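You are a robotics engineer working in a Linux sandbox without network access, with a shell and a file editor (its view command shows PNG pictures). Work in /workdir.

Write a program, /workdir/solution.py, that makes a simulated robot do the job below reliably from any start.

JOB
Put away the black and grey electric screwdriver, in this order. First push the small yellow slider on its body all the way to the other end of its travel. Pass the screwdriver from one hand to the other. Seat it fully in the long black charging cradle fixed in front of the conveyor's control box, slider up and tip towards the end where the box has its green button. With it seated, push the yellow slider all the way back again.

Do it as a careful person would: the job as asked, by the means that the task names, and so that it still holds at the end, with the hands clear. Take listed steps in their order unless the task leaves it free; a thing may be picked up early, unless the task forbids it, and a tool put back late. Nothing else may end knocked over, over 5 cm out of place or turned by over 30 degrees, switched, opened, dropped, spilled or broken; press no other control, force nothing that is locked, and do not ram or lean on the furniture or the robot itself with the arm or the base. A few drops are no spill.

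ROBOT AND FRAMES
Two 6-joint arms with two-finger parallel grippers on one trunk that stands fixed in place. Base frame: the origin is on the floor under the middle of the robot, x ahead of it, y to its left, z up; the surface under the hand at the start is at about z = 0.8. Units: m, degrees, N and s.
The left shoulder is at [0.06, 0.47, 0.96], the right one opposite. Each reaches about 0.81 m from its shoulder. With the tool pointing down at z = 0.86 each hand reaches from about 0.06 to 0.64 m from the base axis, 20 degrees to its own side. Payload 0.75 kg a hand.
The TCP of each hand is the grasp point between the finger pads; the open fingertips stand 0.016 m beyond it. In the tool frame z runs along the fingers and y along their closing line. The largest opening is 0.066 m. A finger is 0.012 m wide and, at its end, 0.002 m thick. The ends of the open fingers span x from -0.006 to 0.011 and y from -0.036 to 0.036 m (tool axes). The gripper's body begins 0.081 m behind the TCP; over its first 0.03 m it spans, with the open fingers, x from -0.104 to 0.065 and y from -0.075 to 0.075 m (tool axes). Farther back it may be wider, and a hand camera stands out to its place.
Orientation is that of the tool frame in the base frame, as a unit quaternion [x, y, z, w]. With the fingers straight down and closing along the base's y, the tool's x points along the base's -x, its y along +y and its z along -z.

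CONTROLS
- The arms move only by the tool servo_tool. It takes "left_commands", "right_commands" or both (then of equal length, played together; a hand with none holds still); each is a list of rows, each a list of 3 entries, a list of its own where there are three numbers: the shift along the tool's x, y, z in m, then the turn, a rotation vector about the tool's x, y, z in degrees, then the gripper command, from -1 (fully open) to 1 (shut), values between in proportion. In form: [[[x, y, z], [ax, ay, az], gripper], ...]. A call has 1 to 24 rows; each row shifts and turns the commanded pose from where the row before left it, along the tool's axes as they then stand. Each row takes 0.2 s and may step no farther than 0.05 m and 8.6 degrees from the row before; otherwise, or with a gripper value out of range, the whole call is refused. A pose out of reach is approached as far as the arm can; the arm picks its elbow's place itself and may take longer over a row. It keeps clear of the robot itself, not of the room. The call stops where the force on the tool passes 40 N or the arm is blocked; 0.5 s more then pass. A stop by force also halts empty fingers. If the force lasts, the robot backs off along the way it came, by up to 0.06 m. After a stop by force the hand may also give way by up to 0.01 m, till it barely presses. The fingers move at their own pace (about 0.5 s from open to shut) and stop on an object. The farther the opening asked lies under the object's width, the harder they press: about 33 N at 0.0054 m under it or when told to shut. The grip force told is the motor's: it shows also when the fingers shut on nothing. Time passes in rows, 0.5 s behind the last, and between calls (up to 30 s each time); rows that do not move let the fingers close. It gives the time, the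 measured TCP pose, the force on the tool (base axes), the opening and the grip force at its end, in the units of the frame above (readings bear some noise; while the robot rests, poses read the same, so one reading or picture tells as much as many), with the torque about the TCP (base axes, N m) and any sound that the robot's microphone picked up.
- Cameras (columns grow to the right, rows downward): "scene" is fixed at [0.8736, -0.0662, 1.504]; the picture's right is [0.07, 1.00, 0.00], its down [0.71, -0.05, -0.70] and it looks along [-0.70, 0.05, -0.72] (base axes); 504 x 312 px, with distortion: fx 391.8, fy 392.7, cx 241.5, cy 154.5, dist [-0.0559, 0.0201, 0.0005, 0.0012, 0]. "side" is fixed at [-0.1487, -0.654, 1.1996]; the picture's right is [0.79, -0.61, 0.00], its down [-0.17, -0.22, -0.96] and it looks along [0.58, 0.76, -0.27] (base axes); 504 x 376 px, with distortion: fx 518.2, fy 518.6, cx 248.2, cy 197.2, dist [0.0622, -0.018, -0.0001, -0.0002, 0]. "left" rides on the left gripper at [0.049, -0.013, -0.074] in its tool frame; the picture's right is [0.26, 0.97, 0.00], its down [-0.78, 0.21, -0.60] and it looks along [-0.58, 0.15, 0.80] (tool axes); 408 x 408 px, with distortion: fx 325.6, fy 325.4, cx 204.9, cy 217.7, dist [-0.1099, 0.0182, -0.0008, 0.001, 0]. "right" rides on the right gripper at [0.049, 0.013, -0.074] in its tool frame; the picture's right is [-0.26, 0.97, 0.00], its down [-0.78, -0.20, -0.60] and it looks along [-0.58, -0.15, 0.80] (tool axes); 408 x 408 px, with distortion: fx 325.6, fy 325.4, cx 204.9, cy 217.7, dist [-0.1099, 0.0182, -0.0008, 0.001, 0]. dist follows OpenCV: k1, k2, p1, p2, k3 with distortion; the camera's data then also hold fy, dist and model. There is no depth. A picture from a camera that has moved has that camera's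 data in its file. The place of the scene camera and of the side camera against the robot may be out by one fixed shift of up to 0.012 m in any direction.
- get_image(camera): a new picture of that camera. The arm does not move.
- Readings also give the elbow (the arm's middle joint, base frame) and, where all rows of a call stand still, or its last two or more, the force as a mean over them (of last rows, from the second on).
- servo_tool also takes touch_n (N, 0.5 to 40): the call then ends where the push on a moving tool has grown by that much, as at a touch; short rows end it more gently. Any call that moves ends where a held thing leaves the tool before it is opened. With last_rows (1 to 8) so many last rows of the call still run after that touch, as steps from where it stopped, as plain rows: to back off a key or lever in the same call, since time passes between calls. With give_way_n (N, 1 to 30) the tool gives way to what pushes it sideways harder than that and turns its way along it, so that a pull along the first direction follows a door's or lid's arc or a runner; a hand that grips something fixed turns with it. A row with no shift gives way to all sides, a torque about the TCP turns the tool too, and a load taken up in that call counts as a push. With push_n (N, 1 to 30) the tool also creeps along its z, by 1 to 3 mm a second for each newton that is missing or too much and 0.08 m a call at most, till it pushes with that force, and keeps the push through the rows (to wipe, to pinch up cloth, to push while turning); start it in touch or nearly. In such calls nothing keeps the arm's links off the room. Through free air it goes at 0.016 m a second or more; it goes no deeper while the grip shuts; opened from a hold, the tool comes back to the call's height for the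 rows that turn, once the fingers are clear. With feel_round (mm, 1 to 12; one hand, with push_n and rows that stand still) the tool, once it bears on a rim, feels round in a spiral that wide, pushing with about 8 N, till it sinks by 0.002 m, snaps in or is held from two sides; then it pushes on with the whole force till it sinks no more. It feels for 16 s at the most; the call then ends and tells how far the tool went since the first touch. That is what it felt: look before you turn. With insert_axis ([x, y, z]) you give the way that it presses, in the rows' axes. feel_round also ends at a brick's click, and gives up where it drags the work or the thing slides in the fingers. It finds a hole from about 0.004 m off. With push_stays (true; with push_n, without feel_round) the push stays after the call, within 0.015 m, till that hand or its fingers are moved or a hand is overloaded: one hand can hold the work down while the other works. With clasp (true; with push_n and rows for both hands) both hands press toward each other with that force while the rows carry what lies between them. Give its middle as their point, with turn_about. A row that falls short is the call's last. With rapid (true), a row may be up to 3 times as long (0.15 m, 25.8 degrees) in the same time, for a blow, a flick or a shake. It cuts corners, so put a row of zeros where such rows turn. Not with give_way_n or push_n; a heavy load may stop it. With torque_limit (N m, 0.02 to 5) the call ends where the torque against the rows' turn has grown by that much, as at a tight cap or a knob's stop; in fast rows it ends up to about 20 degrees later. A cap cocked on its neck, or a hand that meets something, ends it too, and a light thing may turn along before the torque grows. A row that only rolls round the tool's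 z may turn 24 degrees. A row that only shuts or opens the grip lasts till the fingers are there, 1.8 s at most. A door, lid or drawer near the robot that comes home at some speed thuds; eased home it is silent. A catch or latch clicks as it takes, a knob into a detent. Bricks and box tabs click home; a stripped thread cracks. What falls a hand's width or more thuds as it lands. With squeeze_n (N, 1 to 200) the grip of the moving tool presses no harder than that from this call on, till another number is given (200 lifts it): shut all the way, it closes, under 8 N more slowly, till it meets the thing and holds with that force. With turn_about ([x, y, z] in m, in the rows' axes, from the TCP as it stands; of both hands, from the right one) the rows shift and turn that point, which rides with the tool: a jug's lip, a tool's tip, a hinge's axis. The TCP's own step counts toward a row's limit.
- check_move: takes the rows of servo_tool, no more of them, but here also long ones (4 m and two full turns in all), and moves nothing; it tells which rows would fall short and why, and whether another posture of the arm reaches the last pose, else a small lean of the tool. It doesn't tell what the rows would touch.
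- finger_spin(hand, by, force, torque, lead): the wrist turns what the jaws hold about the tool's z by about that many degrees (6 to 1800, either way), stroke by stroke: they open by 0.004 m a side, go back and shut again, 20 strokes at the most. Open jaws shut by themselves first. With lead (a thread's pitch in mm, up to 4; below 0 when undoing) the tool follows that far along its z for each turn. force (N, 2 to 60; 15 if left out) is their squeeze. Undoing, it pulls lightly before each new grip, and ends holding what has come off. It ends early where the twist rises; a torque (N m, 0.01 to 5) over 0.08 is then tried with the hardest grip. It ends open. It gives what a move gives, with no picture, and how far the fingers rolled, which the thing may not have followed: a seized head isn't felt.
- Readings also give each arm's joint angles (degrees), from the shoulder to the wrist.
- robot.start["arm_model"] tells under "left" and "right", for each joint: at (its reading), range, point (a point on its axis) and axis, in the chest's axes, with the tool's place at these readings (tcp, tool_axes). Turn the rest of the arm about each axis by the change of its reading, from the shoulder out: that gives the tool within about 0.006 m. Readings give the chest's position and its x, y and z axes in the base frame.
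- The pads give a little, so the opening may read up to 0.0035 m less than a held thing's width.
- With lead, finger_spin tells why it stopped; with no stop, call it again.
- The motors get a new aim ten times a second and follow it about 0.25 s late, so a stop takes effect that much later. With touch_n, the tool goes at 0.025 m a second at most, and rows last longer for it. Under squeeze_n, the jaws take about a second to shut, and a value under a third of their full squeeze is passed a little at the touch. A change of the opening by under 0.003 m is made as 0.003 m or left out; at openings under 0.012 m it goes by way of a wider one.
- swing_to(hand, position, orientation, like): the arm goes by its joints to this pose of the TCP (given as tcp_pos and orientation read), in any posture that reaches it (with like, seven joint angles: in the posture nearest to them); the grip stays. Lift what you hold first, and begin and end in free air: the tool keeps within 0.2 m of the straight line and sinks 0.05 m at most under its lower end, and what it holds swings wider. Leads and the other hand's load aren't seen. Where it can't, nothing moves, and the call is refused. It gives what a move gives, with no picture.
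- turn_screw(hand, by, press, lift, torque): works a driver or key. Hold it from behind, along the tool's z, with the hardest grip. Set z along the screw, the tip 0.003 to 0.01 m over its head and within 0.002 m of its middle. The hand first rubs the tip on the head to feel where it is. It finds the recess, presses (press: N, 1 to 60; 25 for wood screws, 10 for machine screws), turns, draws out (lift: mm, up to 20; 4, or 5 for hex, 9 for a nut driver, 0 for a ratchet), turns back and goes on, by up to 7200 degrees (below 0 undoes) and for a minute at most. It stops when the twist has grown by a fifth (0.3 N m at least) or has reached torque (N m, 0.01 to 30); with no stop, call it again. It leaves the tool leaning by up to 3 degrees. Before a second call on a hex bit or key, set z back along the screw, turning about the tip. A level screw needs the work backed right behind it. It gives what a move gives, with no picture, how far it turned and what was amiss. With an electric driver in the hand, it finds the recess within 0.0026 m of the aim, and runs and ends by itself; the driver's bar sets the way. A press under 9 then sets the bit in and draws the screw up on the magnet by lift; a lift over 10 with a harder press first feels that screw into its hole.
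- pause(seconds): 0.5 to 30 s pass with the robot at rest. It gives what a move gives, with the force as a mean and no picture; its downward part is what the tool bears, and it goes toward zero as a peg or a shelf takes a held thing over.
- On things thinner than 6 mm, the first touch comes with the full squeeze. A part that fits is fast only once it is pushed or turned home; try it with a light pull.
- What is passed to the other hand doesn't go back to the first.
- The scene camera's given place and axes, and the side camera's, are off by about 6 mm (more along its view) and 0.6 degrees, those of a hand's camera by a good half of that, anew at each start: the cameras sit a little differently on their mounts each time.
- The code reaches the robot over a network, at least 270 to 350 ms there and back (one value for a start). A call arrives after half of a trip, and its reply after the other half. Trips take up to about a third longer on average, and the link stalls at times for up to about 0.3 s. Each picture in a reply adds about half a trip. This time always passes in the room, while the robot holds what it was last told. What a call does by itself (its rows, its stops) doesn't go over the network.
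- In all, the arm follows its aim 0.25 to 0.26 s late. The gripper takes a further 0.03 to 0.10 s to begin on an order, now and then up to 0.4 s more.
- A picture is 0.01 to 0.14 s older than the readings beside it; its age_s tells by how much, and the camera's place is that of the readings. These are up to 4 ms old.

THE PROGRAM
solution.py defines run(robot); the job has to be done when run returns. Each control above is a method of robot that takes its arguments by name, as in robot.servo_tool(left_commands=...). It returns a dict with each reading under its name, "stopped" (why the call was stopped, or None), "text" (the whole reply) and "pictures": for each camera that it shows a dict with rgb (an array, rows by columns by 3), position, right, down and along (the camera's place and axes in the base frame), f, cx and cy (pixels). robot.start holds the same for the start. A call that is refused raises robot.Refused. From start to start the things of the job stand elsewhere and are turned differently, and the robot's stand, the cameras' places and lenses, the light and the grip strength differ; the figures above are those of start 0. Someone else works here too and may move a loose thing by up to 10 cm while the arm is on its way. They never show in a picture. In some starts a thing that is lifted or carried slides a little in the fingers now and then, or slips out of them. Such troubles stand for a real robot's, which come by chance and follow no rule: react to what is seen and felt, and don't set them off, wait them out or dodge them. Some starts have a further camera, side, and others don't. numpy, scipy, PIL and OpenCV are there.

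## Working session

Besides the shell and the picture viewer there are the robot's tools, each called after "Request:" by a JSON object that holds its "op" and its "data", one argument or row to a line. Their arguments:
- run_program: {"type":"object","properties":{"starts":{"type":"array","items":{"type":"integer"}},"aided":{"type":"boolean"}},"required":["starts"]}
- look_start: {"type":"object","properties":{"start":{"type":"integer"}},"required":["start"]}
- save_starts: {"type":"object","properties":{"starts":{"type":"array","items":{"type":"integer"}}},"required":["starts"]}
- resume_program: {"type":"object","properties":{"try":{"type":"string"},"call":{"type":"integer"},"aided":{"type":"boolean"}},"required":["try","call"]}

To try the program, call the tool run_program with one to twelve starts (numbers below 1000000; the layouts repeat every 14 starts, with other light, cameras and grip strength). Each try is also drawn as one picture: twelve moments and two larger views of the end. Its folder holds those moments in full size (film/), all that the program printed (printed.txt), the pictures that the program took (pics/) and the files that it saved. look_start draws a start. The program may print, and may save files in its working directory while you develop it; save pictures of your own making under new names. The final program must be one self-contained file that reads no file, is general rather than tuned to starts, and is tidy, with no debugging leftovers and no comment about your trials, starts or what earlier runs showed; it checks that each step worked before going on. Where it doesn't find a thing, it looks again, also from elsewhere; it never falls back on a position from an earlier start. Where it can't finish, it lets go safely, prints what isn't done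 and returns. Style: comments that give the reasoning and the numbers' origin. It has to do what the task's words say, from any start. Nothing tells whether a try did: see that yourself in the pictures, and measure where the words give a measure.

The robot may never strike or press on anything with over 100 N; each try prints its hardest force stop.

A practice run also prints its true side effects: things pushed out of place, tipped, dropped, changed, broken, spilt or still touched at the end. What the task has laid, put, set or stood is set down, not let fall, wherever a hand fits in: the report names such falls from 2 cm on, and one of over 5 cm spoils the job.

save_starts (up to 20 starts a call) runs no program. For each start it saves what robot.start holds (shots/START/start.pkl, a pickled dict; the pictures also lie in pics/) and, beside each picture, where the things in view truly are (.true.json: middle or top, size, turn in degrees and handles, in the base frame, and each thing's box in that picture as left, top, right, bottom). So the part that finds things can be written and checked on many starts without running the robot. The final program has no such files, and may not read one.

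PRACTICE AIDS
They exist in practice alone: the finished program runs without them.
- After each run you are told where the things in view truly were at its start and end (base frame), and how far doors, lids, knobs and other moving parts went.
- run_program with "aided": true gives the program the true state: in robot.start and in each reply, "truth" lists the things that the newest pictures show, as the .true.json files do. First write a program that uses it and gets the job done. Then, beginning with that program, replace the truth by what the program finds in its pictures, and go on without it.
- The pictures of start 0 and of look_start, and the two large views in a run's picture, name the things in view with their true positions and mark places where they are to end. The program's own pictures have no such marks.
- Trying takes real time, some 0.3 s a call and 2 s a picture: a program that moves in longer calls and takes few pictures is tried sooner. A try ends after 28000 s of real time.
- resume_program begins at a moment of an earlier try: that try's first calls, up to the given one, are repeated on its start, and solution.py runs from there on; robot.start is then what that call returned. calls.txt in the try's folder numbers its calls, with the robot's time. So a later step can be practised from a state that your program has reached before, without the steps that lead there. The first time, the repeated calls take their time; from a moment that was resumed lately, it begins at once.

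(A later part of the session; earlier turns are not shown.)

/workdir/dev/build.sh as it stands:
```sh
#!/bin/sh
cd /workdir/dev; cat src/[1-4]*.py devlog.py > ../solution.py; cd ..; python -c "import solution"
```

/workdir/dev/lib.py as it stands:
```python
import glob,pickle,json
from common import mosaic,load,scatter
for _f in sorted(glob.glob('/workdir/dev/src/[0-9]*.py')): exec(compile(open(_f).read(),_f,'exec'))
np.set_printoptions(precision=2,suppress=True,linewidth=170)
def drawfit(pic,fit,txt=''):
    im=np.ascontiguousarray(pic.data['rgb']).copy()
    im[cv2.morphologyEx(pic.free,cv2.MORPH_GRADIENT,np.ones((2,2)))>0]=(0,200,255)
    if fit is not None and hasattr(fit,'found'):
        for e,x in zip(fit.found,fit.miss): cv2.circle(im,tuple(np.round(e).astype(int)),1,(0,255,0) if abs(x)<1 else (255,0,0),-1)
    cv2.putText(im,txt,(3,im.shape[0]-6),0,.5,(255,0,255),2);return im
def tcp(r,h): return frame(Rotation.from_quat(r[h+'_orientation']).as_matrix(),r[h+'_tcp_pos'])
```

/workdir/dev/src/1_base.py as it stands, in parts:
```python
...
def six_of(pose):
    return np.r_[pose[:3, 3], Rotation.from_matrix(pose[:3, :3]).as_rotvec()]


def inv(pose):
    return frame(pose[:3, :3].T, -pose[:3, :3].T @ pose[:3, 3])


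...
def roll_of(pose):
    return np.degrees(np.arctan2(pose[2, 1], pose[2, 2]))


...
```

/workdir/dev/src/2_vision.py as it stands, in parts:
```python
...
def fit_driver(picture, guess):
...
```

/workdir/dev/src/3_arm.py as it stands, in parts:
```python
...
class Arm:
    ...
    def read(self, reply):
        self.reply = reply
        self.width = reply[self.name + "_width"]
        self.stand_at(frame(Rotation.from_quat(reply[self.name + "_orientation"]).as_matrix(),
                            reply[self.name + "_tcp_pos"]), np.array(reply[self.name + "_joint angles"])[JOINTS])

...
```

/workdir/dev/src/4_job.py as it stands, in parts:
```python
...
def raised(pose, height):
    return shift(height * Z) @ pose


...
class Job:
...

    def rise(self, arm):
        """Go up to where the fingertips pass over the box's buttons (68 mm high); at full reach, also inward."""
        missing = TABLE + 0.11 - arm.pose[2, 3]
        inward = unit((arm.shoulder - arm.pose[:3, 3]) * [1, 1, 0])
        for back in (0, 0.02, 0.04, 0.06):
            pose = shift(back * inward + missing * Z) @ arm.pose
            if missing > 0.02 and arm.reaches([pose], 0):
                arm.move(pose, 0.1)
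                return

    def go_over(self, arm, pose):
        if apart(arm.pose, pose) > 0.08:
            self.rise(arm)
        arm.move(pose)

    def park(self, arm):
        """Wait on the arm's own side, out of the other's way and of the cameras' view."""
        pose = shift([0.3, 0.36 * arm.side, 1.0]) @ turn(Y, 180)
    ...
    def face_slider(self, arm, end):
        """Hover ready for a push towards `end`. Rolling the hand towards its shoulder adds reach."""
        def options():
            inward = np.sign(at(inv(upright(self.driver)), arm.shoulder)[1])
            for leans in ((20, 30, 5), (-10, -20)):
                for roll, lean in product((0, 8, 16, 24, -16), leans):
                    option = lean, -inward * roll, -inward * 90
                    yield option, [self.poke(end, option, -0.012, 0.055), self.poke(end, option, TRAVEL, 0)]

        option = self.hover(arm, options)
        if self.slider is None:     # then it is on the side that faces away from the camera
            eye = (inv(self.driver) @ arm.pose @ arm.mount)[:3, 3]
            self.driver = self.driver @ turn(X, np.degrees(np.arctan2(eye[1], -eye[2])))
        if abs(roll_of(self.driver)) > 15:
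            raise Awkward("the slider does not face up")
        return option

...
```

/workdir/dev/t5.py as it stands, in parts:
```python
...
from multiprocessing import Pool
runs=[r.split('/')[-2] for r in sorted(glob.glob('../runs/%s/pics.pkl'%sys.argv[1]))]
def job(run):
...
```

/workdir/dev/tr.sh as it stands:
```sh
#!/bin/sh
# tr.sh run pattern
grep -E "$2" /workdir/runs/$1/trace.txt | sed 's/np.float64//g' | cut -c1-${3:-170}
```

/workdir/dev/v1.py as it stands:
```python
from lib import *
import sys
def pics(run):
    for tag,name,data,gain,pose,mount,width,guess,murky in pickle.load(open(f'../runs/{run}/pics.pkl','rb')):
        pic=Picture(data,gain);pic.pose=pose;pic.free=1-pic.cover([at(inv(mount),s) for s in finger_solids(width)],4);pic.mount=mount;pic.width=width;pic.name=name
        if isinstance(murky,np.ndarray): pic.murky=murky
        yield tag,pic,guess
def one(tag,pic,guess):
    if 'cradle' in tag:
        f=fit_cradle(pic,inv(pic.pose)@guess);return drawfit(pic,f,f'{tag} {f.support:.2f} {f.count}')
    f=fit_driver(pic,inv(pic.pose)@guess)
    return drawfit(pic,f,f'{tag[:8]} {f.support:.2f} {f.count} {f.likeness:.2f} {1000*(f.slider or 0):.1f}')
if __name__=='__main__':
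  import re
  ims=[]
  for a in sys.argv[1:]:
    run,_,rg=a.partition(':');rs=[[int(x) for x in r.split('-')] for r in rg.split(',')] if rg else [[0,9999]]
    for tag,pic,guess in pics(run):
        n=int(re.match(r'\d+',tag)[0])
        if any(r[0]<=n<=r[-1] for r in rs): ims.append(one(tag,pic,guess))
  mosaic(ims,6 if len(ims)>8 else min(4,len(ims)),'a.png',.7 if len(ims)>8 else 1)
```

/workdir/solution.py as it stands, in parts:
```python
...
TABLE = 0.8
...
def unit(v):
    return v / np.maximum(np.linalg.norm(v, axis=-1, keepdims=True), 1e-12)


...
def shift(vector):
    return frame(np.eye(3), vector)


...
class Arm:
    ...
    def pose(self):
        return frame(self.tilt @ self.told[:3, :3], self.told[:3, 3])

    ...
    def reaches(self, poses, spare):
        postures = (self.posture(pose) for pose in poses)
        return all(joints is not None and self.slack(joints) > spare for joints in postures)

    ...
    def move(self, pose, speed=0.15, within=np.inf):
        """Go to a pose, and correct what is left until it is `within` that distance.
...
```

View /workdir/view/a.png

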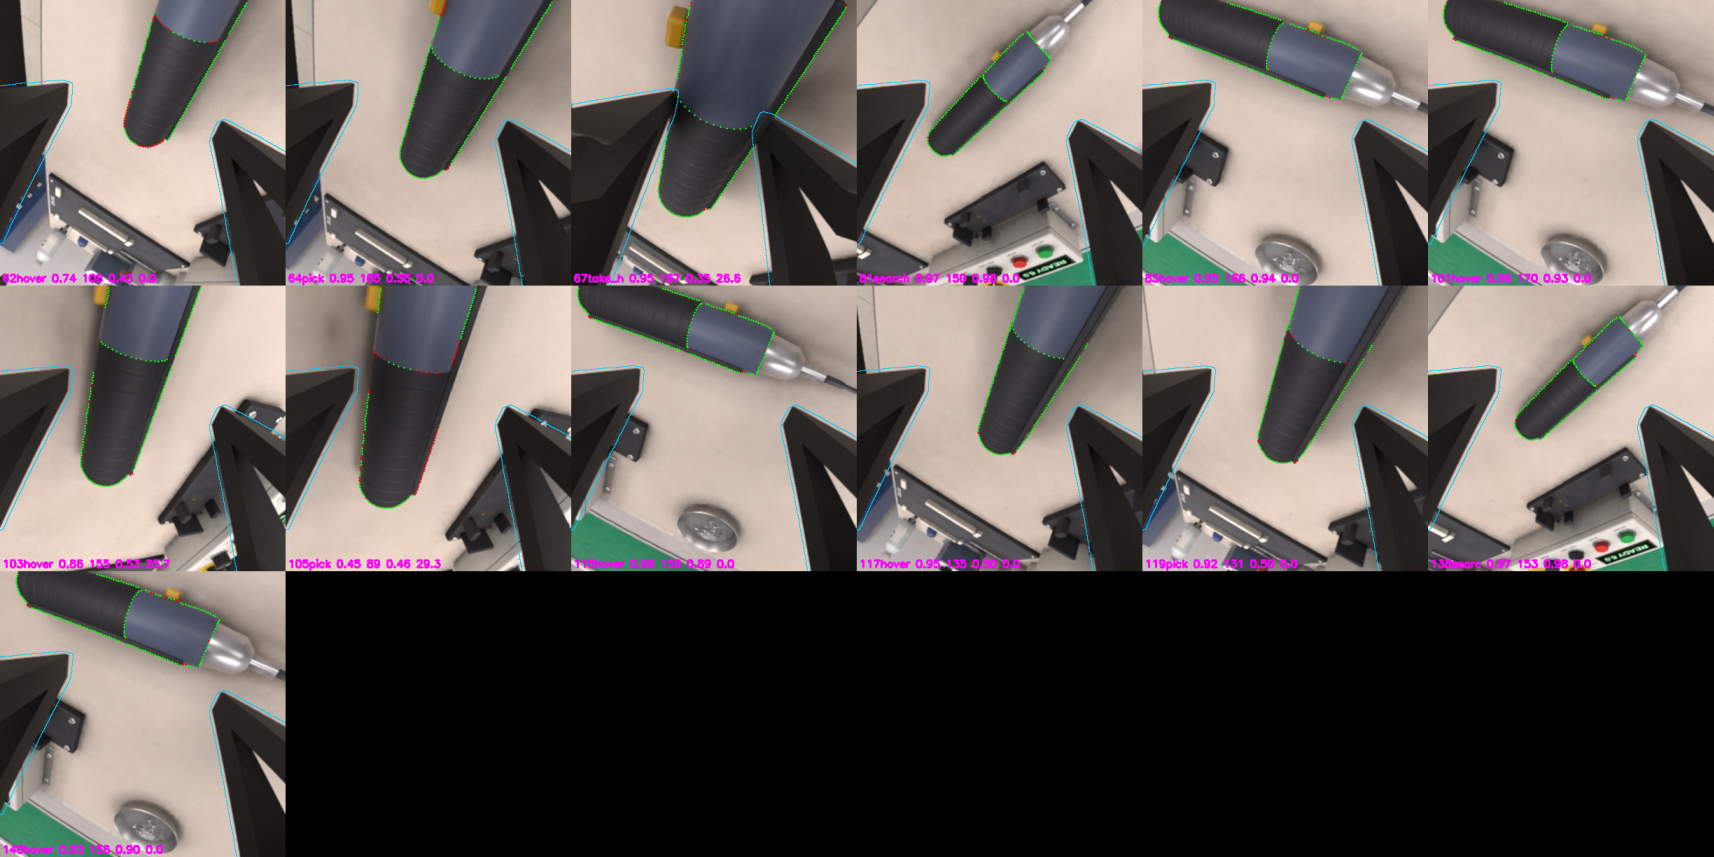

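```bash
cd /workdir/dev; cat > cmp.py <<'E'
from v1 import *
import re
from multiprocessing import Pool
OLD={}
for f in sorted(glob.glob(sys.argv[2]+'/[12]*.py')): exec(open(f).read(),OLD)
runs=[r.split('/')[-2] for r in sorted(glob.glob('../runs/%s/pics.pkl'%sys.argv[1]))]
def job(run):
    out=[]
    for tag,pic,guess in pics(run):
        if 'cradle' in tag: continue
        g=inv(pic.pose)@guess
        a=OLD['fit_driver'](pic,g);b=fit_driver(pic,g)
        out.append((run,tag,pic.name,a.support,b.support,a.sure,b.sure,a.slider,b.slider,six_of(inv(a.pose)@b.pose)*[1e3,1e3,1e3,57,57,57]))
    return out
with Pool(2) as p: R=sum(p.map(job,runs),[])
G={}
for r in R: G.setdefault((re.sub(r'\d','',r[1]),r[2]),[]).append(r)
for k,v in G.items(): print(k,len(v),'%.3f %.3f'%(np.mean([r[3] for r in v]),np.mean([r[4] for r in v])),'min %.2f %.2f'%(min(r[3] for r in v),min(r[4] for r in v)),np.mean([r[9] for r in v],0),np.abs([r[9] for r in v]).max(0))
for r in R:
    if r[5]!=r[6] or (r[7] is None)!=(r[8] is None) or np.abs(r[9]).max()>4: print(*r)
E
time python cmp.py '01[57]_*' src_bak018
```

```text
('search', 'left') 13 0.917 0.918 min 0.26 0.26 [ 0.  0. -0.  0. -0. -0.] [0.01 0.01 0.02 0.01 0.03 0.02]
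('hover', 'left') 40 0.939 0.934 min 0.83 0.82 [-0. -0. -0. -0.  0. -0.] [0.08 0.07 0.18 0.05 0.11 0.05]
('push_slider', 'left') 32 0.847 0.848 min 0.74 0.73 [-0.01 -0.    0.    0.    0.02 -0.01] [0.35 0.11 0.23 0.06 0.58 0.27]
('pick', 'left') 12 0.982 0.982 min 0.90 0.90 [ 0.  0.  0.  0.  0. -0.] [0. 0. 0. 0. 0. 0.]
('take_hold', 'left') 12 0.660 0.660 min 0.58 0.58 [ 0.  0.  0. -0. -0. -0.] [0. 0. 0. 0. 0. 0.]
('check_hold', 'left') 12 0.658 0.658 min 0.17 0.17 [ 0.  0.  0.  0.  0. -0.] [0. 0. 0. 0. 0. 0.]
('hand_over', 'right') 33 0.909 0.909 min 0.87 0.87 [ 0.  0. -0. -0.  0.  0.] [0.01 0.   0.03 0.   0.03 0.  ]
('take_hold', 'right') 11 0.872 0.873 min 0.84 0.84 [-0. -0.  0. -0. -0. -0.] [0.01 0.   0.03 0.   0.03 0.  ]
('check_hold', 'right') 22 0.958 0.958 min 0.94 0.94 [-0. -0.  0. -0. -0.  0.] [0.   0.   0.02 0.   0.02 0.  ]
('check_seat', 'right') 22 0.961 0.961 min 0.90 0.90 [-0.  0.  0.  0.  0.  0.] [0.01 0.   0.05 0.   0.04 0.01]
('hover', 'right') 12 0.916 0.916 min 0.84 0.84 [ 0.01 -0.01 -0.04 -0.01 -0.02  0.01] [0.11 0.13 0.29 0.04 0.17 0.07]
('push_slider', 'right') 24 0.812 0.813 min 0.64 0.63 [ 0.   -0.01 -0.02 -0.   -0.02  0.01] [0.3  0.51 0.99 0.13 0.71 0.38]
real	0m44.112s
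user	1m25.123s
sys	0m0.364s
```

```bash
cd /workdir/dev; python - <<'E'
s=open('src/4_job.py').read()
s=s.replace('''        if self.slider is None:     # then it is on the side that faces away from the camera
''','''        if self.slider is None and abs(roll_of(self.driver)) < 30:      # unseen, so it faces away from the camera
''')
open('src/4_job.py','w').write(s)
E
./tr.sh 018_start13 '.' 230 | awk '$1>=44 && $1<=70'
```

```text
44 play left 7 dq [  3.05 -10.91  20.37   7.09  -5.83 -20.88] short [ 0.05  0.48 -0.33] mm [-0.91 -0.04 -3.15] [17.3, -22.5, -5.9] 72
45 play left 8 dq [ 0.05  2.97  1.24  0.7  -3.57 -0.99] short [-0.19  0.17  0.11] mm [ 0.29  1.06 -2.04] [3.3, -4.2, 2.4] 73
47 play left 6 dq [ 0.   -5.69 -5.81 -1.54 11.25  2.8 ] short [0.06 0.05 0.74] mm [ 0.9  1.4 -4.6] [-1.2, 0.9, -9.3] 67
49 play left 8 dq [ 10.9    6.55  -5.46 -33.6    8.04  20.38] short [ 0.19  0.03 -0.16] mm [-1.98 -2.08  0.34] [-9.9, 24.6, -1.4] 62
50 see left OK 0.99 157 slider 0.0272 (365.5 -1.8 817.6 h92.4 s-0.3 r-1.1) tip [-1.56  0.24 54.65] | TRUE [0.359, -0.004, 0.819] y-88.0 t0 s0.009
51 play left 3 dq [ 0.2   2.33  1.14 -1.6  -3.53  3.  ] short [-0.01  0.04  0.06] mm [-0.7   0.48 -0.98] [2.2, -5.1, 6.0] 63
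52 see left OK 0.92 163 slider 0.0272 (363.9 -1.1 817.8 h92.4 s0.2 r0.1) tip [-6.12 -2.75 28.88] | TRUE [0.359, -0.004, 0.819] y-88.0 t0 s0.009
53 play left 5 dq [-0.    2.85  1.72 -0.85 -3.78  1.86] short [-0.14  0.1  -0.19] mm [-0.56  0.4  -0.78] [-9.0, 20.4, 4.8] 65
54 width 0.0374
55 see left OK 0.79 138 slider 0.0267 (362.5 -0.3 818.8 h92.6 s0.2 r0.7) tip [-5.7  -3.96 -8.66] | TRUE [0.358, -0.004, 0.819] y-88.0 t0 s0.009
56 play left 4 dq [-0.   -2.2  -1.32  0.68  3.2  -1.62] short [ 0.   -0.6  -0.23] mm [ 1.57 -1.86  7.36] [0.9, 1.7, -12.6] 64
57 play left 2 dq [ 0.   -0.6  -0.22 -0.24  0.01 -0.28] short [-0.05 -0.09  0.41] mm [-0.04  0.75 -1.23] [5.1, -12.3, -8.7] 63
58 play left 15 dq [-15.15  10.25 -20.18  43.81  19.55   3.76] short [ 0.12 -0.33  0.86] mm [-1.85 -0.16 -0.95] [-18.0, 21.7, -3.4] 42
59 play left 7 dq [ 0.12  1.51  3.07  0.25 -4.36 -1.2 ] short [ 0.11 -0.01  0.59] mm [-1.65  1.04 -3.05] [2.9, -1.9, 4.4] 45
61 play left 6 dq [  0.    -2.96 -10.71  -0.06  12.88   4.58] short [-0.18 -0.23  0.35] mm [1.8 1.1 0.3] [-23.2, 27.0, -5.0] 34
63 STOPPED stopped in row 4 (left hand): the force on the tool passed its limit at 40 N (the readings are from after the stop); the commanded pose is now the measured one
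63 TROUBLE stopped in row 4 (left hand): the force on the tool passed its limit at 40 N (the readings are from after the stop); the commanded pose is now the measured one | TRUE [0.367, -0.002, 0.819] y-58.0 t63 s0.009
67 hints [(0.57, array([ 0.37, -0.04,  0.81])), (0.49, array([ 0.37, -0.01,  0.8 ])), (0.34, array([ 0.59, -0.18,  0.82]))]
68 play left 5 dq [  8.13 -11.72   9.52 -19.12   1.28   8.61] short [0.16 0.05 0.1 ] mm [-1.71 -1.37 -1.  ] [18.9, -29.6, 4.7] 45
69 peer [ 0.37 -0.04  0.81] 0.7587
70 see left OK 0.73 102 slider 0.027 (374.4 -0.7 810.5 h122.3 s-1.8 r75.1) tip [ 29.76 146.85  15.91] | TRUE [0.367, -0.002, 0.819] y-58.0 t63 s0.009
```

```bash
cd /workdir/dev; python - <<'E'
s=open('src/4_job.py').read()
old=s[s.index("    def rise(self, arm):"):s.index("    def go_over(")]
new='''    def rise(self, arm):
        """Go up to where the fingertips pass over the box's buttons (68 mm high).

        Near full reach the hand has to come inward, too, but not before it is clear of the screwdriver.
        """
        inward = unit((arm.shoulder - arm.pose[:3, 3]) * [1, 1, 0])
        top = raised(arm.pose, TABLE + 0.11 - arm.pose[2, 3])
        if top[2, 3] - arm.pose[2, 3] < 0.02:
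            return
        for spare, back in product((6, 0), (0, 0.02, 0.04, 0.06)):
            if arm.reaches([shift(back * inward) @ top], spare):
                if back and arm.reaches([raised(arm.pose, 0.03)], 0):
                    arm.move(raised(arm.pose, 0.03), 0.06)
                arm.move(shift(back * inward) @ top, 0.1)
                return

'''
s=s.replace(old,new)
open('src/4_job.py','w').write(s)
E
./build.sh; cat exp3.txt >> ../solution.py
```

```text
(no output)
```

Request:
{"op": "run_program", "data": {
  "starts": [1,4,5,6,8],
  "aided": true
}}

```text
start 1: the program ran to its end; ended at 324 s after 165 calls; force stops 0; side effects: none; picture: runs/019_start1/film.png
truly, at the start (base frame, m): screwdriver direction slider middle [0.407, 0.184, 0.841], slid to 0.0 (shut 0.0, open 0.009); electric screwdriver middle [0.423, 0.151, 0.819], turned -65.0 degrees; charging cradle top [0.517, -0.1, 0.812], turned -90.0 degrees; screwdriver bit middle [0.371, 0.264, 0.819], turned to 0.0 degrees (shut 0.0, open 360.0); screwdriver chuck middle [0.381, 0.24, 0.819], slid to -0.0 (shut 0.0, open 0.003); green start button middle [0.588, -0.098, 0.866], slid to -0.0 (shut 0.0, open 0.004); red stop button middle [0.588, -0.145, 0.866], slid to -0.0 (shut 0.0, open 0.004); belt direction switch middle [0.588, -0.197, 0.87], turned to 45.0 degrees (shut -45.0, open 45.0); pan head screw middle [0.603, 0.121, 0.807], turned 9.0 degrees; pan head screw middle [0.595, 0.109, 0.807], turned -62.0 degrees; pan head screw middle [0.591, 0.097, 0.807], turned 137.0 degrees; belt speed dial middle [0.588, -0.252, 0.87], turned to 0.0 degrees (shut -135.0, open 135.0); steel screw dish middle [0.605, 0.101, 0.809], turned -90.0 degrees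; pan head screw middle [0.602, 0.095, 0.807], turned 19.0 degrees; pan head screw middle [0.616, 0.109, 0.807], turned -68.0 degrees; pan head screw middle [0.615, 0.097, 0.807], turned 142.0 degrees
truly, at the end (base frame, m): screwdriver direction slider middle [0.518, -0.065, 0.853], slid to 0.0001 (shut 0.0, open 0.009); electric screwdriver middle [0.518, -0.102, 0.831], turned -90.0 degrees; charging cradle top [0.517, -0.1, 0.812], turned -90.0 degrees; belt speed dial middle [0.588, -0.252, 0.87], turned to 0.0 degrees (shut -135.0, open 135.0); emergency stop button middle [0.615, -0.313, 0.884], slid to 0.0 (shut 0.0, open 0.006); contact block slider middle [0.536, -0.56, 0.845], slid to 0.045 (shut 0.0, open 0.045); lid middle [0.628, -0.46, 0.943], turned -90.0 degrees; belt direction switch middle [0.588, -0.197, 0.87], turned to 45.0 degrees (shut -45.0, open 45.0); detergent bottle middle [0.628, -0.46, 0.874], turned -90.0 degrees; red stop button middle [0.588, -0.145, 0.866], slid to -0.0 (shut 0.0, open 0.004); main switch middle [0.642, -0.24, 0.87], turned to 90.0 degrees (shut 0.0, open 90.0); black test lead middle [0.539, -0.644, 0.866]; green start button middle [0.588, -0.098, 0.866], slid to -0.0 (shut 0.0, open 0.004); yellow code scanner middle [0.535, 0.66, 0.813], turned -90.0 degrees; scan button middle [0.535, 0.672, 0.826], slid to -0.0 (shut 0.0, open 0.002); pan head screw middle [0.603, 0.121, 0.807], turned 9.0 degrees
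truly, parts that move: screwdriver direction slider slides from 0 (shut) to 9 (open) mm: 0 at the start, 0 to 9 on the way, 0.1 at the end; screwdriver bit turns from 0 (shut) to 360 (open) degrees: 0 at the start, 0 to 0 on the way, 0 at the end; screwdriver chuck slides from 0 (shut) to 3 (open) mm: -0 at the start, -0 to -0 on the way, -0 at the end; green start button slides from 0 (shut) to 4 (open) mm: -0 at the start, -0 to -0 on the way, -0 at the end; red stop button slides from 0 (shut) to 4 (open) mm: -0 at the start, -0 to -0 on the way, -0 at the end; belt direction switch turns from -45 (shut) to 45 (open) degrees: 45 at the start, 45 to 45 on the way, 45 at the end; belt speed dial turns from -135 (shut) to 135 (open) degrees: 0 at the start, 0 to 0 on the way, 0 at the end; scan button slides from 0 (shut) to 2 (open) mm: -0 at the start, -0 to -0 on the way, -0 at the end
SCENARIO -1 2 False | TRUE [0.373, -0.013, 0.819] y-85.0 t63 s0.009
Starting over from where things are: setup done
Laying the screwdriver out anew: the slider does not face up
Done.

start 4: the program ran to its end; ended at 475 s after 226 calls; force stops 0; side effects: none; picture: runs/019_start4/film.png
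truly, at the start (base frame, m): screwdriver direction slider middle [0.319, -0.068, 0.841], slid to 0.0 (shut 0.0, open 0.009); electric screwdriver middle [0.356, -0.068, 0.819], turned 0.0 degrees; charging cradle top [0.517, -0.15, 0.812], turned -90.0 degrees; screwdriver chuck middle [0.257, -0.069, 0.819], slid to -0.0 (shut 0.0, open 0.003); screwdriver bit middle [0.231, -0.069, 0.819], turned to -0.0 degrees (shut 0.0, open 360.0); belt direction switch middle [0.588, -0.247, 0.87], turned to 45.0 degrees (shut -45.0, open 45.0); belt speed dial middle [0.588, -0.302, 0.87], turned to 0.0 degrees (shut -135.0, open 135.0); red stop button middle [0.588, -0.195, 0.866], slid to -0.0 (shut 0.0, open 0.004); green start button middle [0.588, -0.148, 0.866], slid to -0.0 (shut 0.0, open 0.004); emergency stop button middle [0.615, -0.363, 0.884], slid to 0.0 (shut 0.0, open 0.006); steel screw dish middle [0.637, -0.015, 0.809], turned -90.0 degrees; main switch middle [0.642, -0.29, 0.87], turned to 90.0 degrees (shut 0.0, open 90.0); lid middle [0.628, -0.51, 0.943], turned -90.0 degrees; detergent bottle middle [0.628, -0.51, 0.874], turned -90.0 degrees
truly, at the end (base frame, m): screwdriver direction slider middle [0.518, -0.116, 0.853], slid to -0.0 (shut 0.0, open 0.009); electric screwdriver middle [0.518, -0.154, 0.831], turned -90.0 degrees; charging cradle top [0.517, -0.15, 0.812], turned -90.0 degrees; belt speed dial middle [0.588, -0.302, 0.87], turned to 0.0 degrees (shut -135.0, open 135.0); belt direction switch middle [0.588, -0.247, 0.87], turned to 45.0 degrees (shut -45.0, open 45.0); emergency stop button middle [0.615, -0.363, 0.884], slid to 0.0 (shut 0.0, open 0.006); red stop button middle [0.588, -0.195, 0.866], slid to -0.0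 (shut 0.0, open 0.004); lid middle [0.628, -0.51, 0.943], turned -90.0 degrees; main switch middle [0.642, -0.29, 0.87], turned to 90.0 degrees (shut 0.0, open 90.0); contact block slider middle [0.536, -0.61, 0.845], slid to 0.045 (shut 0.0, open 0.045); green start button middle [0.588, -0.148, 0.866], slid to -0.0 (shut 0.0, open 0.004); detergent bottle middle [0.628, -0.51, 0.874], turned -90.0 degrees; yellow code scanner middle [0.535, 0.61, 0.813], turned -90.0 degrees; screwdriver chuck middle [0.518, -0.054, 0.831], slid to -0.0 (shut 0.0, open 0.003); screwdriver bit middle [0.518, -0.029, 0.831], turned to -35.3 degrees (shut 0.0, open 360.0); black test lead middle [0.539, -0.694, 0.866]
truly, parts that move: screwdriver direction slider slides from 0 (shut) to 9 (open) mm: 0 at the start, 0 to 9 on the way, -0 at the end; screwdriver chuck slides from 0 (shut) to 3 (open) mm: -0 at the start, -0 to -0 on the way, -0 at the end; screwdriver bit turns from 0 (shut) to 360 (open) degrees: -0 at the start, -35.3 to -0 on the way, -35.3 at the end; belt direction switch turns from -45 (shut) to 45 (open) degrees: 45 at the start, 45 to 45 on the way, 45 at the end; belt speed dial turns from -135 (shut) to 135 (open) degrees: 0 at the start, 0 to 0 on the way, 0 at the end; red stop button slides from 0 (shut) to 4 (open) mm: -0 at the start, -0 to -0 on the way, -0 at the end; green start button slides from 0 (shut) to 4 (open) mm: -0 at the start, -0 to -0 on the way, -0 at the end; emergency stop button slides from 0 (shut) to 6 (open) mm: 0 at the start, 0 to 0 on the way, 0 at the end
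SCENARIO 1 3 True | TRUE [0.348, -0.013, 0.819] y-58.0 t63 s0.009
Starting over from where things are: setup done
Laying the screwdriver out anew: the slider does not face up
Starting over from where things are: stopped in row 6 (right hand): the held thing left the tool; the commanded pose is now the measured one
Laying the screwdriver out anew: the slider does not face up
Done.

start 5: the program ran to its end; ended at 370 s after 183 calls; force stops 0; side effects: none; picture: runs/019_start5/film.png
truly, at the start (base frame, m): screwdriver direction slider middle [0.306, -0.078, 0.841], slid to 0.0 (shut 0.0, open 0.009); electric screwdriver middle [0.317, -0.114, 0.819], turned -72.0 degrees; charging cradle top [0.567, -0.15, 0.812], turned -90.0 degrees; screwdriver bit middle [0.279, 0.005, 0.819], turned to -0.0 degrees (shut 0.0, open 360.0); screwdriver chuck middle [0.287, -0.019, 0.819], slid to -0.0 (shut 0.0, open 0.003); pan head screw middle [0.54, 0.005, 0.807], turned 9.0 degrees; steel screw dish middle [0.542, -0.015, 0.809], turned -90.0 degrees; pan head screw middle [0.553, -0.007, 0.807], turned -68.0 degrees; pan head screw middle [0.552, -0.019, 0.807], turned 142.0 degrees; belt direction switch middle [0.638, -0.247, 0.87], turned to 45.0 degrees (shut -45.0, open 45.0); belt speed dial middle [0.638, -0.302, 0.87], turned to 0.0 degrees (shut -135.0, open 135.0); red stop button middle [0.638, -0.195, 0.866], slid to -0.0 (shut 0.0, open 0.004); green start button middle [0.638, -0.148, 0.866], slid to -0.0 (shut 0.0, open 0.004); emergency stop button middle [0.665, -0.363, 0.884], slid to 0.0 (shut 0.0, open 0.006); main switch middle [0.692, -0.29, 0.87], turned to 90.0 degrees (shut 0.0, open 90.0)
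truly, at the end (base frame, m): screwdriver direction slider middle [0.568, -0.114, 0.853], slid to 0.0 (shut 0.0, open 0.009); electric screwdriver middle [0.568, -0.151, 0.831], turned -90.0 degrees; charging cradle top [0.567, -0.15, 0.812], turned -90.0 degrees; belt speed dial middle [0.638, -0.302, 0.87], turned to 0.0 degrees (shut -135.0, open 135.0); belt direction switch middle [0.638, -0.247, 0.87], turned to 45.0 degrees (shut -45.0, open 45.0); emergency stop button middle [0.665, -0.363, 0.884], slid to 0.0 (shut 0.0, open 0.006); red stop button middle [0.638, -0.195, 0.866], slid to -0.0 (shut 0.0, open 0.004); contact block slider middle [0.586, -0.61, 0.845], slid to 0.045 (shut 0.0, open 0.045); lid middle [0.678, -0.51, 0.943], turned -90.0 degrees; main switch middle [0.692, -0.29, 0.87], turned to 90.0 degrees (shut 0.0, open 90.0); green start button middle [0.638, -0.148, 0.866], slid to -0.0 (shut 0.0, open 0.004); detergent bottle middle [0.678, -0.51, 0.874], turned -90.0 degrees; yellow code scanner middle [0.585, 0.61, 0.813], turned -90.0 degrees; scan button middle [0.585, 0.622, 0.826], slid to -0.0 (shut 0.0, open 0.002); screwdriver chuck middle [0.568, -0.052, 0.831], slid to -0.0 (shut 0.0, open 0.003)
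truly, parts that move: screwdriver direction slider slides from 0 (shut) to 9 (open) mm: 0 at the start, 0 to 9 on the way, 0 at the end; screwdriver bit turns from 0 (shut) to 360 (open) degrees: -0 at the start, -0 to -0 on the way, -0 at the end; screwdriver chuck slides from 0 (shut) to 3 (open) mm: -0 at the start, -0 to -0 on the way, -0 at the end; belt direction switch turns from -45 (shut) to 45 (open) degrees: 45 at the start, 45 to 45 on the way, 45 at the end; belt speed dial turns from -135 (shut) to 135 (open) degrees: 0 at the start, 0 to 0 on the way, 0 at the end; red stop button slides from 0 (shut) to 4 (open) mm: -0 at the start, -0 to -0 on the way, -0 at the end; green start button slides from 0 (shut) to 4 (open) mm: -0 at the start, -0 to -0 on the way, -0 at the end; emergency stop button slides from 0 (shut) to 6 (open) mm: 0 at the start, 0 to 0 on the way, 0 at the end
SCENARIO -1 3 False | TRUE [0.385, 0.004, 0.819] y-86.0 t63 s0.009
Starting over from where things are: setup done
Laying the screwdriver out anew: the slider does not face up
Done.

start 6: the program ran to its end; ended at 359 s after 178 calls; force stops 0; side effects: none; picture: runs/019_start6/film.png
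truly, at the start (base frame, m): screwdriver direction slider middle [0.369, -0.006, 0.841], slid to 0.0 (shut 0.0, open 0.009); electric screwdriver middle [0.359, -0.042, 0.819], turned -106.0 degrees; charging cradle top [0.567, -0.05, 0.812], turned -90.0 degrees; screwdriver chuck middle [0.387, 0.053, 0.819], slid to -0.0 (shut 0.0, open 0.003); screwdriver bit middle [0.394, 0.078, 0.819], turned to 0.0 degrees (shut 0.0, open 360.0); belt direction switch middle [0.638, -0.147, 0.87], turned to 45.0 degrees (shut -45.0, open 45.0); belt speed dial middle [0.638, -0.202, 0.87], turned to 0.0 degrees (shut -135.0, open 135.0); red stop button middle [0.638, -0.095, 0.866], slid to -0.0 (shut 0.0, open 0.004); green start button middle [0.638, -0.048, 0.866], slid to -0.0 (shut 0.0, open 0.004); emergency stop button middle [0.665, -0.263, 0.884], slid to 0.0 (shut 0.0, open 0.006); steel screw dish middle [0.584, 0.085, 0.809], turned -90.0 degrees; main switch middle [0.692, -0.19, 0.87], turned to 90.0 degrees (shut 0.0, open 90.0); lid middle [0.678, -0.41, 0.943], turned -90.0 degrees
truly, at the end (base frame, m): screwdriver direction slider middle [0.569, -0.014, 0.853], slid to 0.0001 (shut 0.0, open 0.009); electric screwdriver middle [0.568, -0.051, 0.831], turned -90.0 degrees; charging cradle top [0.567, -0.05, 0.812], turned -90.0 degrees; contact block slider middle [0.586, -0.51, 0.845], slid to 0.045 (shut 0.0, open 0.045); lid middle [0.678, -0.41, 0.943], turned -90.0 degrees; black test lead middle [0.589, -0.594, 0.866]; emergency stop button middle [0.665, -0.263, 0.884], slid to 0.0 (shut 0.0, open 0.006); belt speed dial middle [0.638, -0.202, 0.87], turned to 0.0 degrees (shut -135.0, open 135.0); detergent bottle middle [0.678, -0.41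, 0.874], turned -90.0 degrees; test supply switch middle [0.53, -0.695, 0.884], turned to -45.0 degrees (shut -45.0, open 45.0); belt direction switch middle [0.638, -0.147, 0.87], turned to 45.0 degrees (shut -45.0, open 45.0); screwdriver bit middle [0.568, 0.074, 0.831], turned to 0.0 degrees (shut 0.0, open 360.0); cross screwdriver middle [0.43, -0.74, 0.815], turned -86.0 degrees; antistatic brush middle [0.35, -0.731, 0.805], turned -96.0 degrees; steel screw dish middle [0.584, 0.085, 0.809], turned -90.0 degrees; screwdriver chuck middle [0.568, 0.048, 0.831], slid to -0.0 (shut 0.0, open 0.003)
truly, parts that move: screwdriver direction slider slides from 0 (shut) to 9 (open) mm: 0 at the start, 0 to 9 on the way, 0.1 at the end; screwdriver chuck slides from 0 (shut) to 3 (open) mm: -0 at the start, -0 to -0 on the way, -0 at the end; screwdriver bit turns from 0 (shut) to 360 (open) degrees: 0 at the start, 0 to 0 on the way, 0 at the end; belt direction switch turns from -45 (shut) to 45 (open) degrees: 45 at the start, 45 to 45 on the way, 45 at the end; belt speed dial turns from -135 (shut) to 135 (open) degrees: 0 at the start, 0 to 0 on the way, 0 at the end; red stop button slides from 0 (shut) to 4 (open) mm: -0 at the start, -0 to -0 on the way, -0 at the end; green start button slides from 0 (shut) to 4 (open) mm: -0 at the start, -0 to -0 on the way, -0 at the end; emergency stop button slides from 0 (shut) to 6 (open) mm: 0 at the start, 0 to 0 on the way, 0 at the end
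SCENARIO -1 3 True | TRUE [0.372, -0.005, 0.819] y-84.0 t63 s0.009
Starting over from where things are: setup done
Laying the screwdriver out anew: the slider does not face up
Starting over from where things are: the screwdriver is no longer where it was
Laying the screwdriver out anew: the slider does not face up
Done.

start 8: the program ran to its end; ended at 436 s after 208 calls; force stops 0; side effects: screw tipped; screw tipped; screw tipped; screw tipped; picture: runs/019_start8/film.png
truly, at the start (base frame, m): screwdriver direction slider middle [0.339, -0.02, 0.841], slid to 0.0 (shut 0.0, open 0.009); electric screwdriver middle [0.352, -0.055, 0.819], turned -69.0 degrees; charging cradle top [0.517, -0.15, 0.812], turned -90.0 degrees; screwdriver chuck middle [0.318, 0.038, 0.819], slid to -0.0 (shut 0.0, open 0.003); screwdriver bit middle [0.309, 0.062, 0.819], turned to -0.0 degrees (shut 0.0, open 360.0); pan head screw middle [0.524, -0.019, 0.807], turned 137.0 degrees; pan head screw middle [0.527, -0.007, 0.807], turned -62.0 degrees; pan head screw middle [0.536, 0.006, 0.807], turned 9.0 degrees; pan head screw middle [0.538, -0.008, 0.807], turned 155.0 degrees; pan head screw middle [0.535, -0.021, 0.807], turned 19.0 degrees; steel screw dish middle [0.538, -0.015, 0.809], turned -90.0 degrees; pan head screw middle [0.552, 0.003, 0.807], turned 61.0 degrees; pan head screw middle [0.549, -0.007, 0.807], turned -68.0 degrees; pan head screw middle [0.548, -0.019, 0.807], turned 142.0 degrees; belt speed dial middle [0.588, -0.302, 0.87], turned to 0.0 degrees (shut -135.0, open 135.0); belt direction switch middle [0.588, -0.247, 0.87], turned to 45.0 degrees (shut -45.0, open 45.0)
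truly, at the end (base frame, m): screwdriver direction slider middle [0.518, -0.117, 0.853], slid to -0.0 (shut 0.0, open 0.009); electric screwdriver middle [0.518, -0.154, 0.831], turned -90.0 degrees; charging cradle top [0.517, -0.15, 0.812], turned -90.0 degrees; belt speed dial middle [0.588, -0.302, 0.87], turned to 0.0 degrees (shut -135.0, open 135.0); belt direction switch middle [0.588, -0.247, 0.87], turned to 45.0 degrees (shut -45.0, open 45.0); emergency stop button middle [0.615, -0.363, 0.884], slid to 0.0 (shut 0.0, open 0.006); red stop button middle [0.588, -0.195, 0.866], slid to -0.0 (shut 0.0, open 0.004); lid middle [0.628, -0.51, 0.943], turned -90.0 degrees; main switch middle [0.642, -0.29, 0.87], turned to 90.0 degrees (shut 0.0, open 90.0); green start button middle [0.588, -0.148, 0.866], slid to -0.0 (shut 0.0, open 0.004); detergent bottle middle [0.628, -0.51, 0.874], turned -90.0 degrees; yellow code scanner middle [0.535, 0.61, 0.813], turned -90.0 degrees; screwdriver chuck middle [0.518, -0.055, 0.831], slid to -0.0 (shut 0.0, open 0.003); screwdriver bit middle [0.518, -0.029, 0.831], turned to -35.7 degrees (shut 0.0, open 360.0); black test lead middle [0.539, -0.694, 0.866]
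truly, parts that move: screwdriver direction slider slides from 0 (shut) to 9 (open) mm: 0 at the start, 0 to 9 on the way, -0 at the end; screwdriver chuck slides from 0 (shut) to 3 (open) mm: -0 at the start, -0 to -0 on the way, -0 at the end; screwdriver bit turns from 0 (shut) to 360 (open) degrees: -0 at the start, -35.7 to 0.4 on the way, -35.7 at the end; belt speed dial turns from -135 (shut) to 135 (open) degrees: 0 at the start, 0 to 0 on the way, 0 at the end; belt direction switch turns from -45 (shut) to 45 (open) degrees: 45 at the start, 45 to 45 on the way, 45 at the end; red stop button slides from 0 (shut) to 4 (open) mm: -0 at the start, -0 to -0 on the way, -0 at the end; emergency stop button slides from 0 (shut) to 6 (open) mm: 0 at the start, 0 to 0 on the way, 0 at the end; green start button slides from 0 (shut) to 4 (open) mm: -0 at the start, -0 to -0 on the way, -0 at the end
SCENARIO -1 2 True | TRUE [0.373, -0.006, 0.819] y-93.0 t63 s0.009
Starting over from where things are: setup done
Laying the screwdriver out anew: the slider does not face up
Starting over from where things are: stopped in row 5 (right hand): the arm was blocked; the commanded pose is now the measured one
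Starting over from where things are: stopped in row 11 (right hand): the arm was blocked; the commanded pose is now the measured one
Starting over from where things are: stopped in row 10 (right hand): the arm was blocked; the commanded pose is now the measured one
Starting over from where things are: stopped in row 10 (right hand): the arm was blocked; the commanded pose is now the measured one
Starting over from where things are: stopped in row 10 (right hand): the arm was blocked; the commanded pose is now the measured one
Starting over from where things are: stopped in row 10 (right hand): the arm was blocked; the commanded pose is now the measured one
Starting over from where things are: stopped in row 10 (right hand): the arm was blocked; the commanded pose is now the measured one
Starting over from where things are: stopped in row 11 (right hand): the arm was blocked; the commanded pose is now the measured one
Starting over from where things are: stopped in row 12 (right hand): the held thing left the tool; the commanded pose is now the measured one
Laying the screwdriver out anew: the slider does not face up
Done.
```

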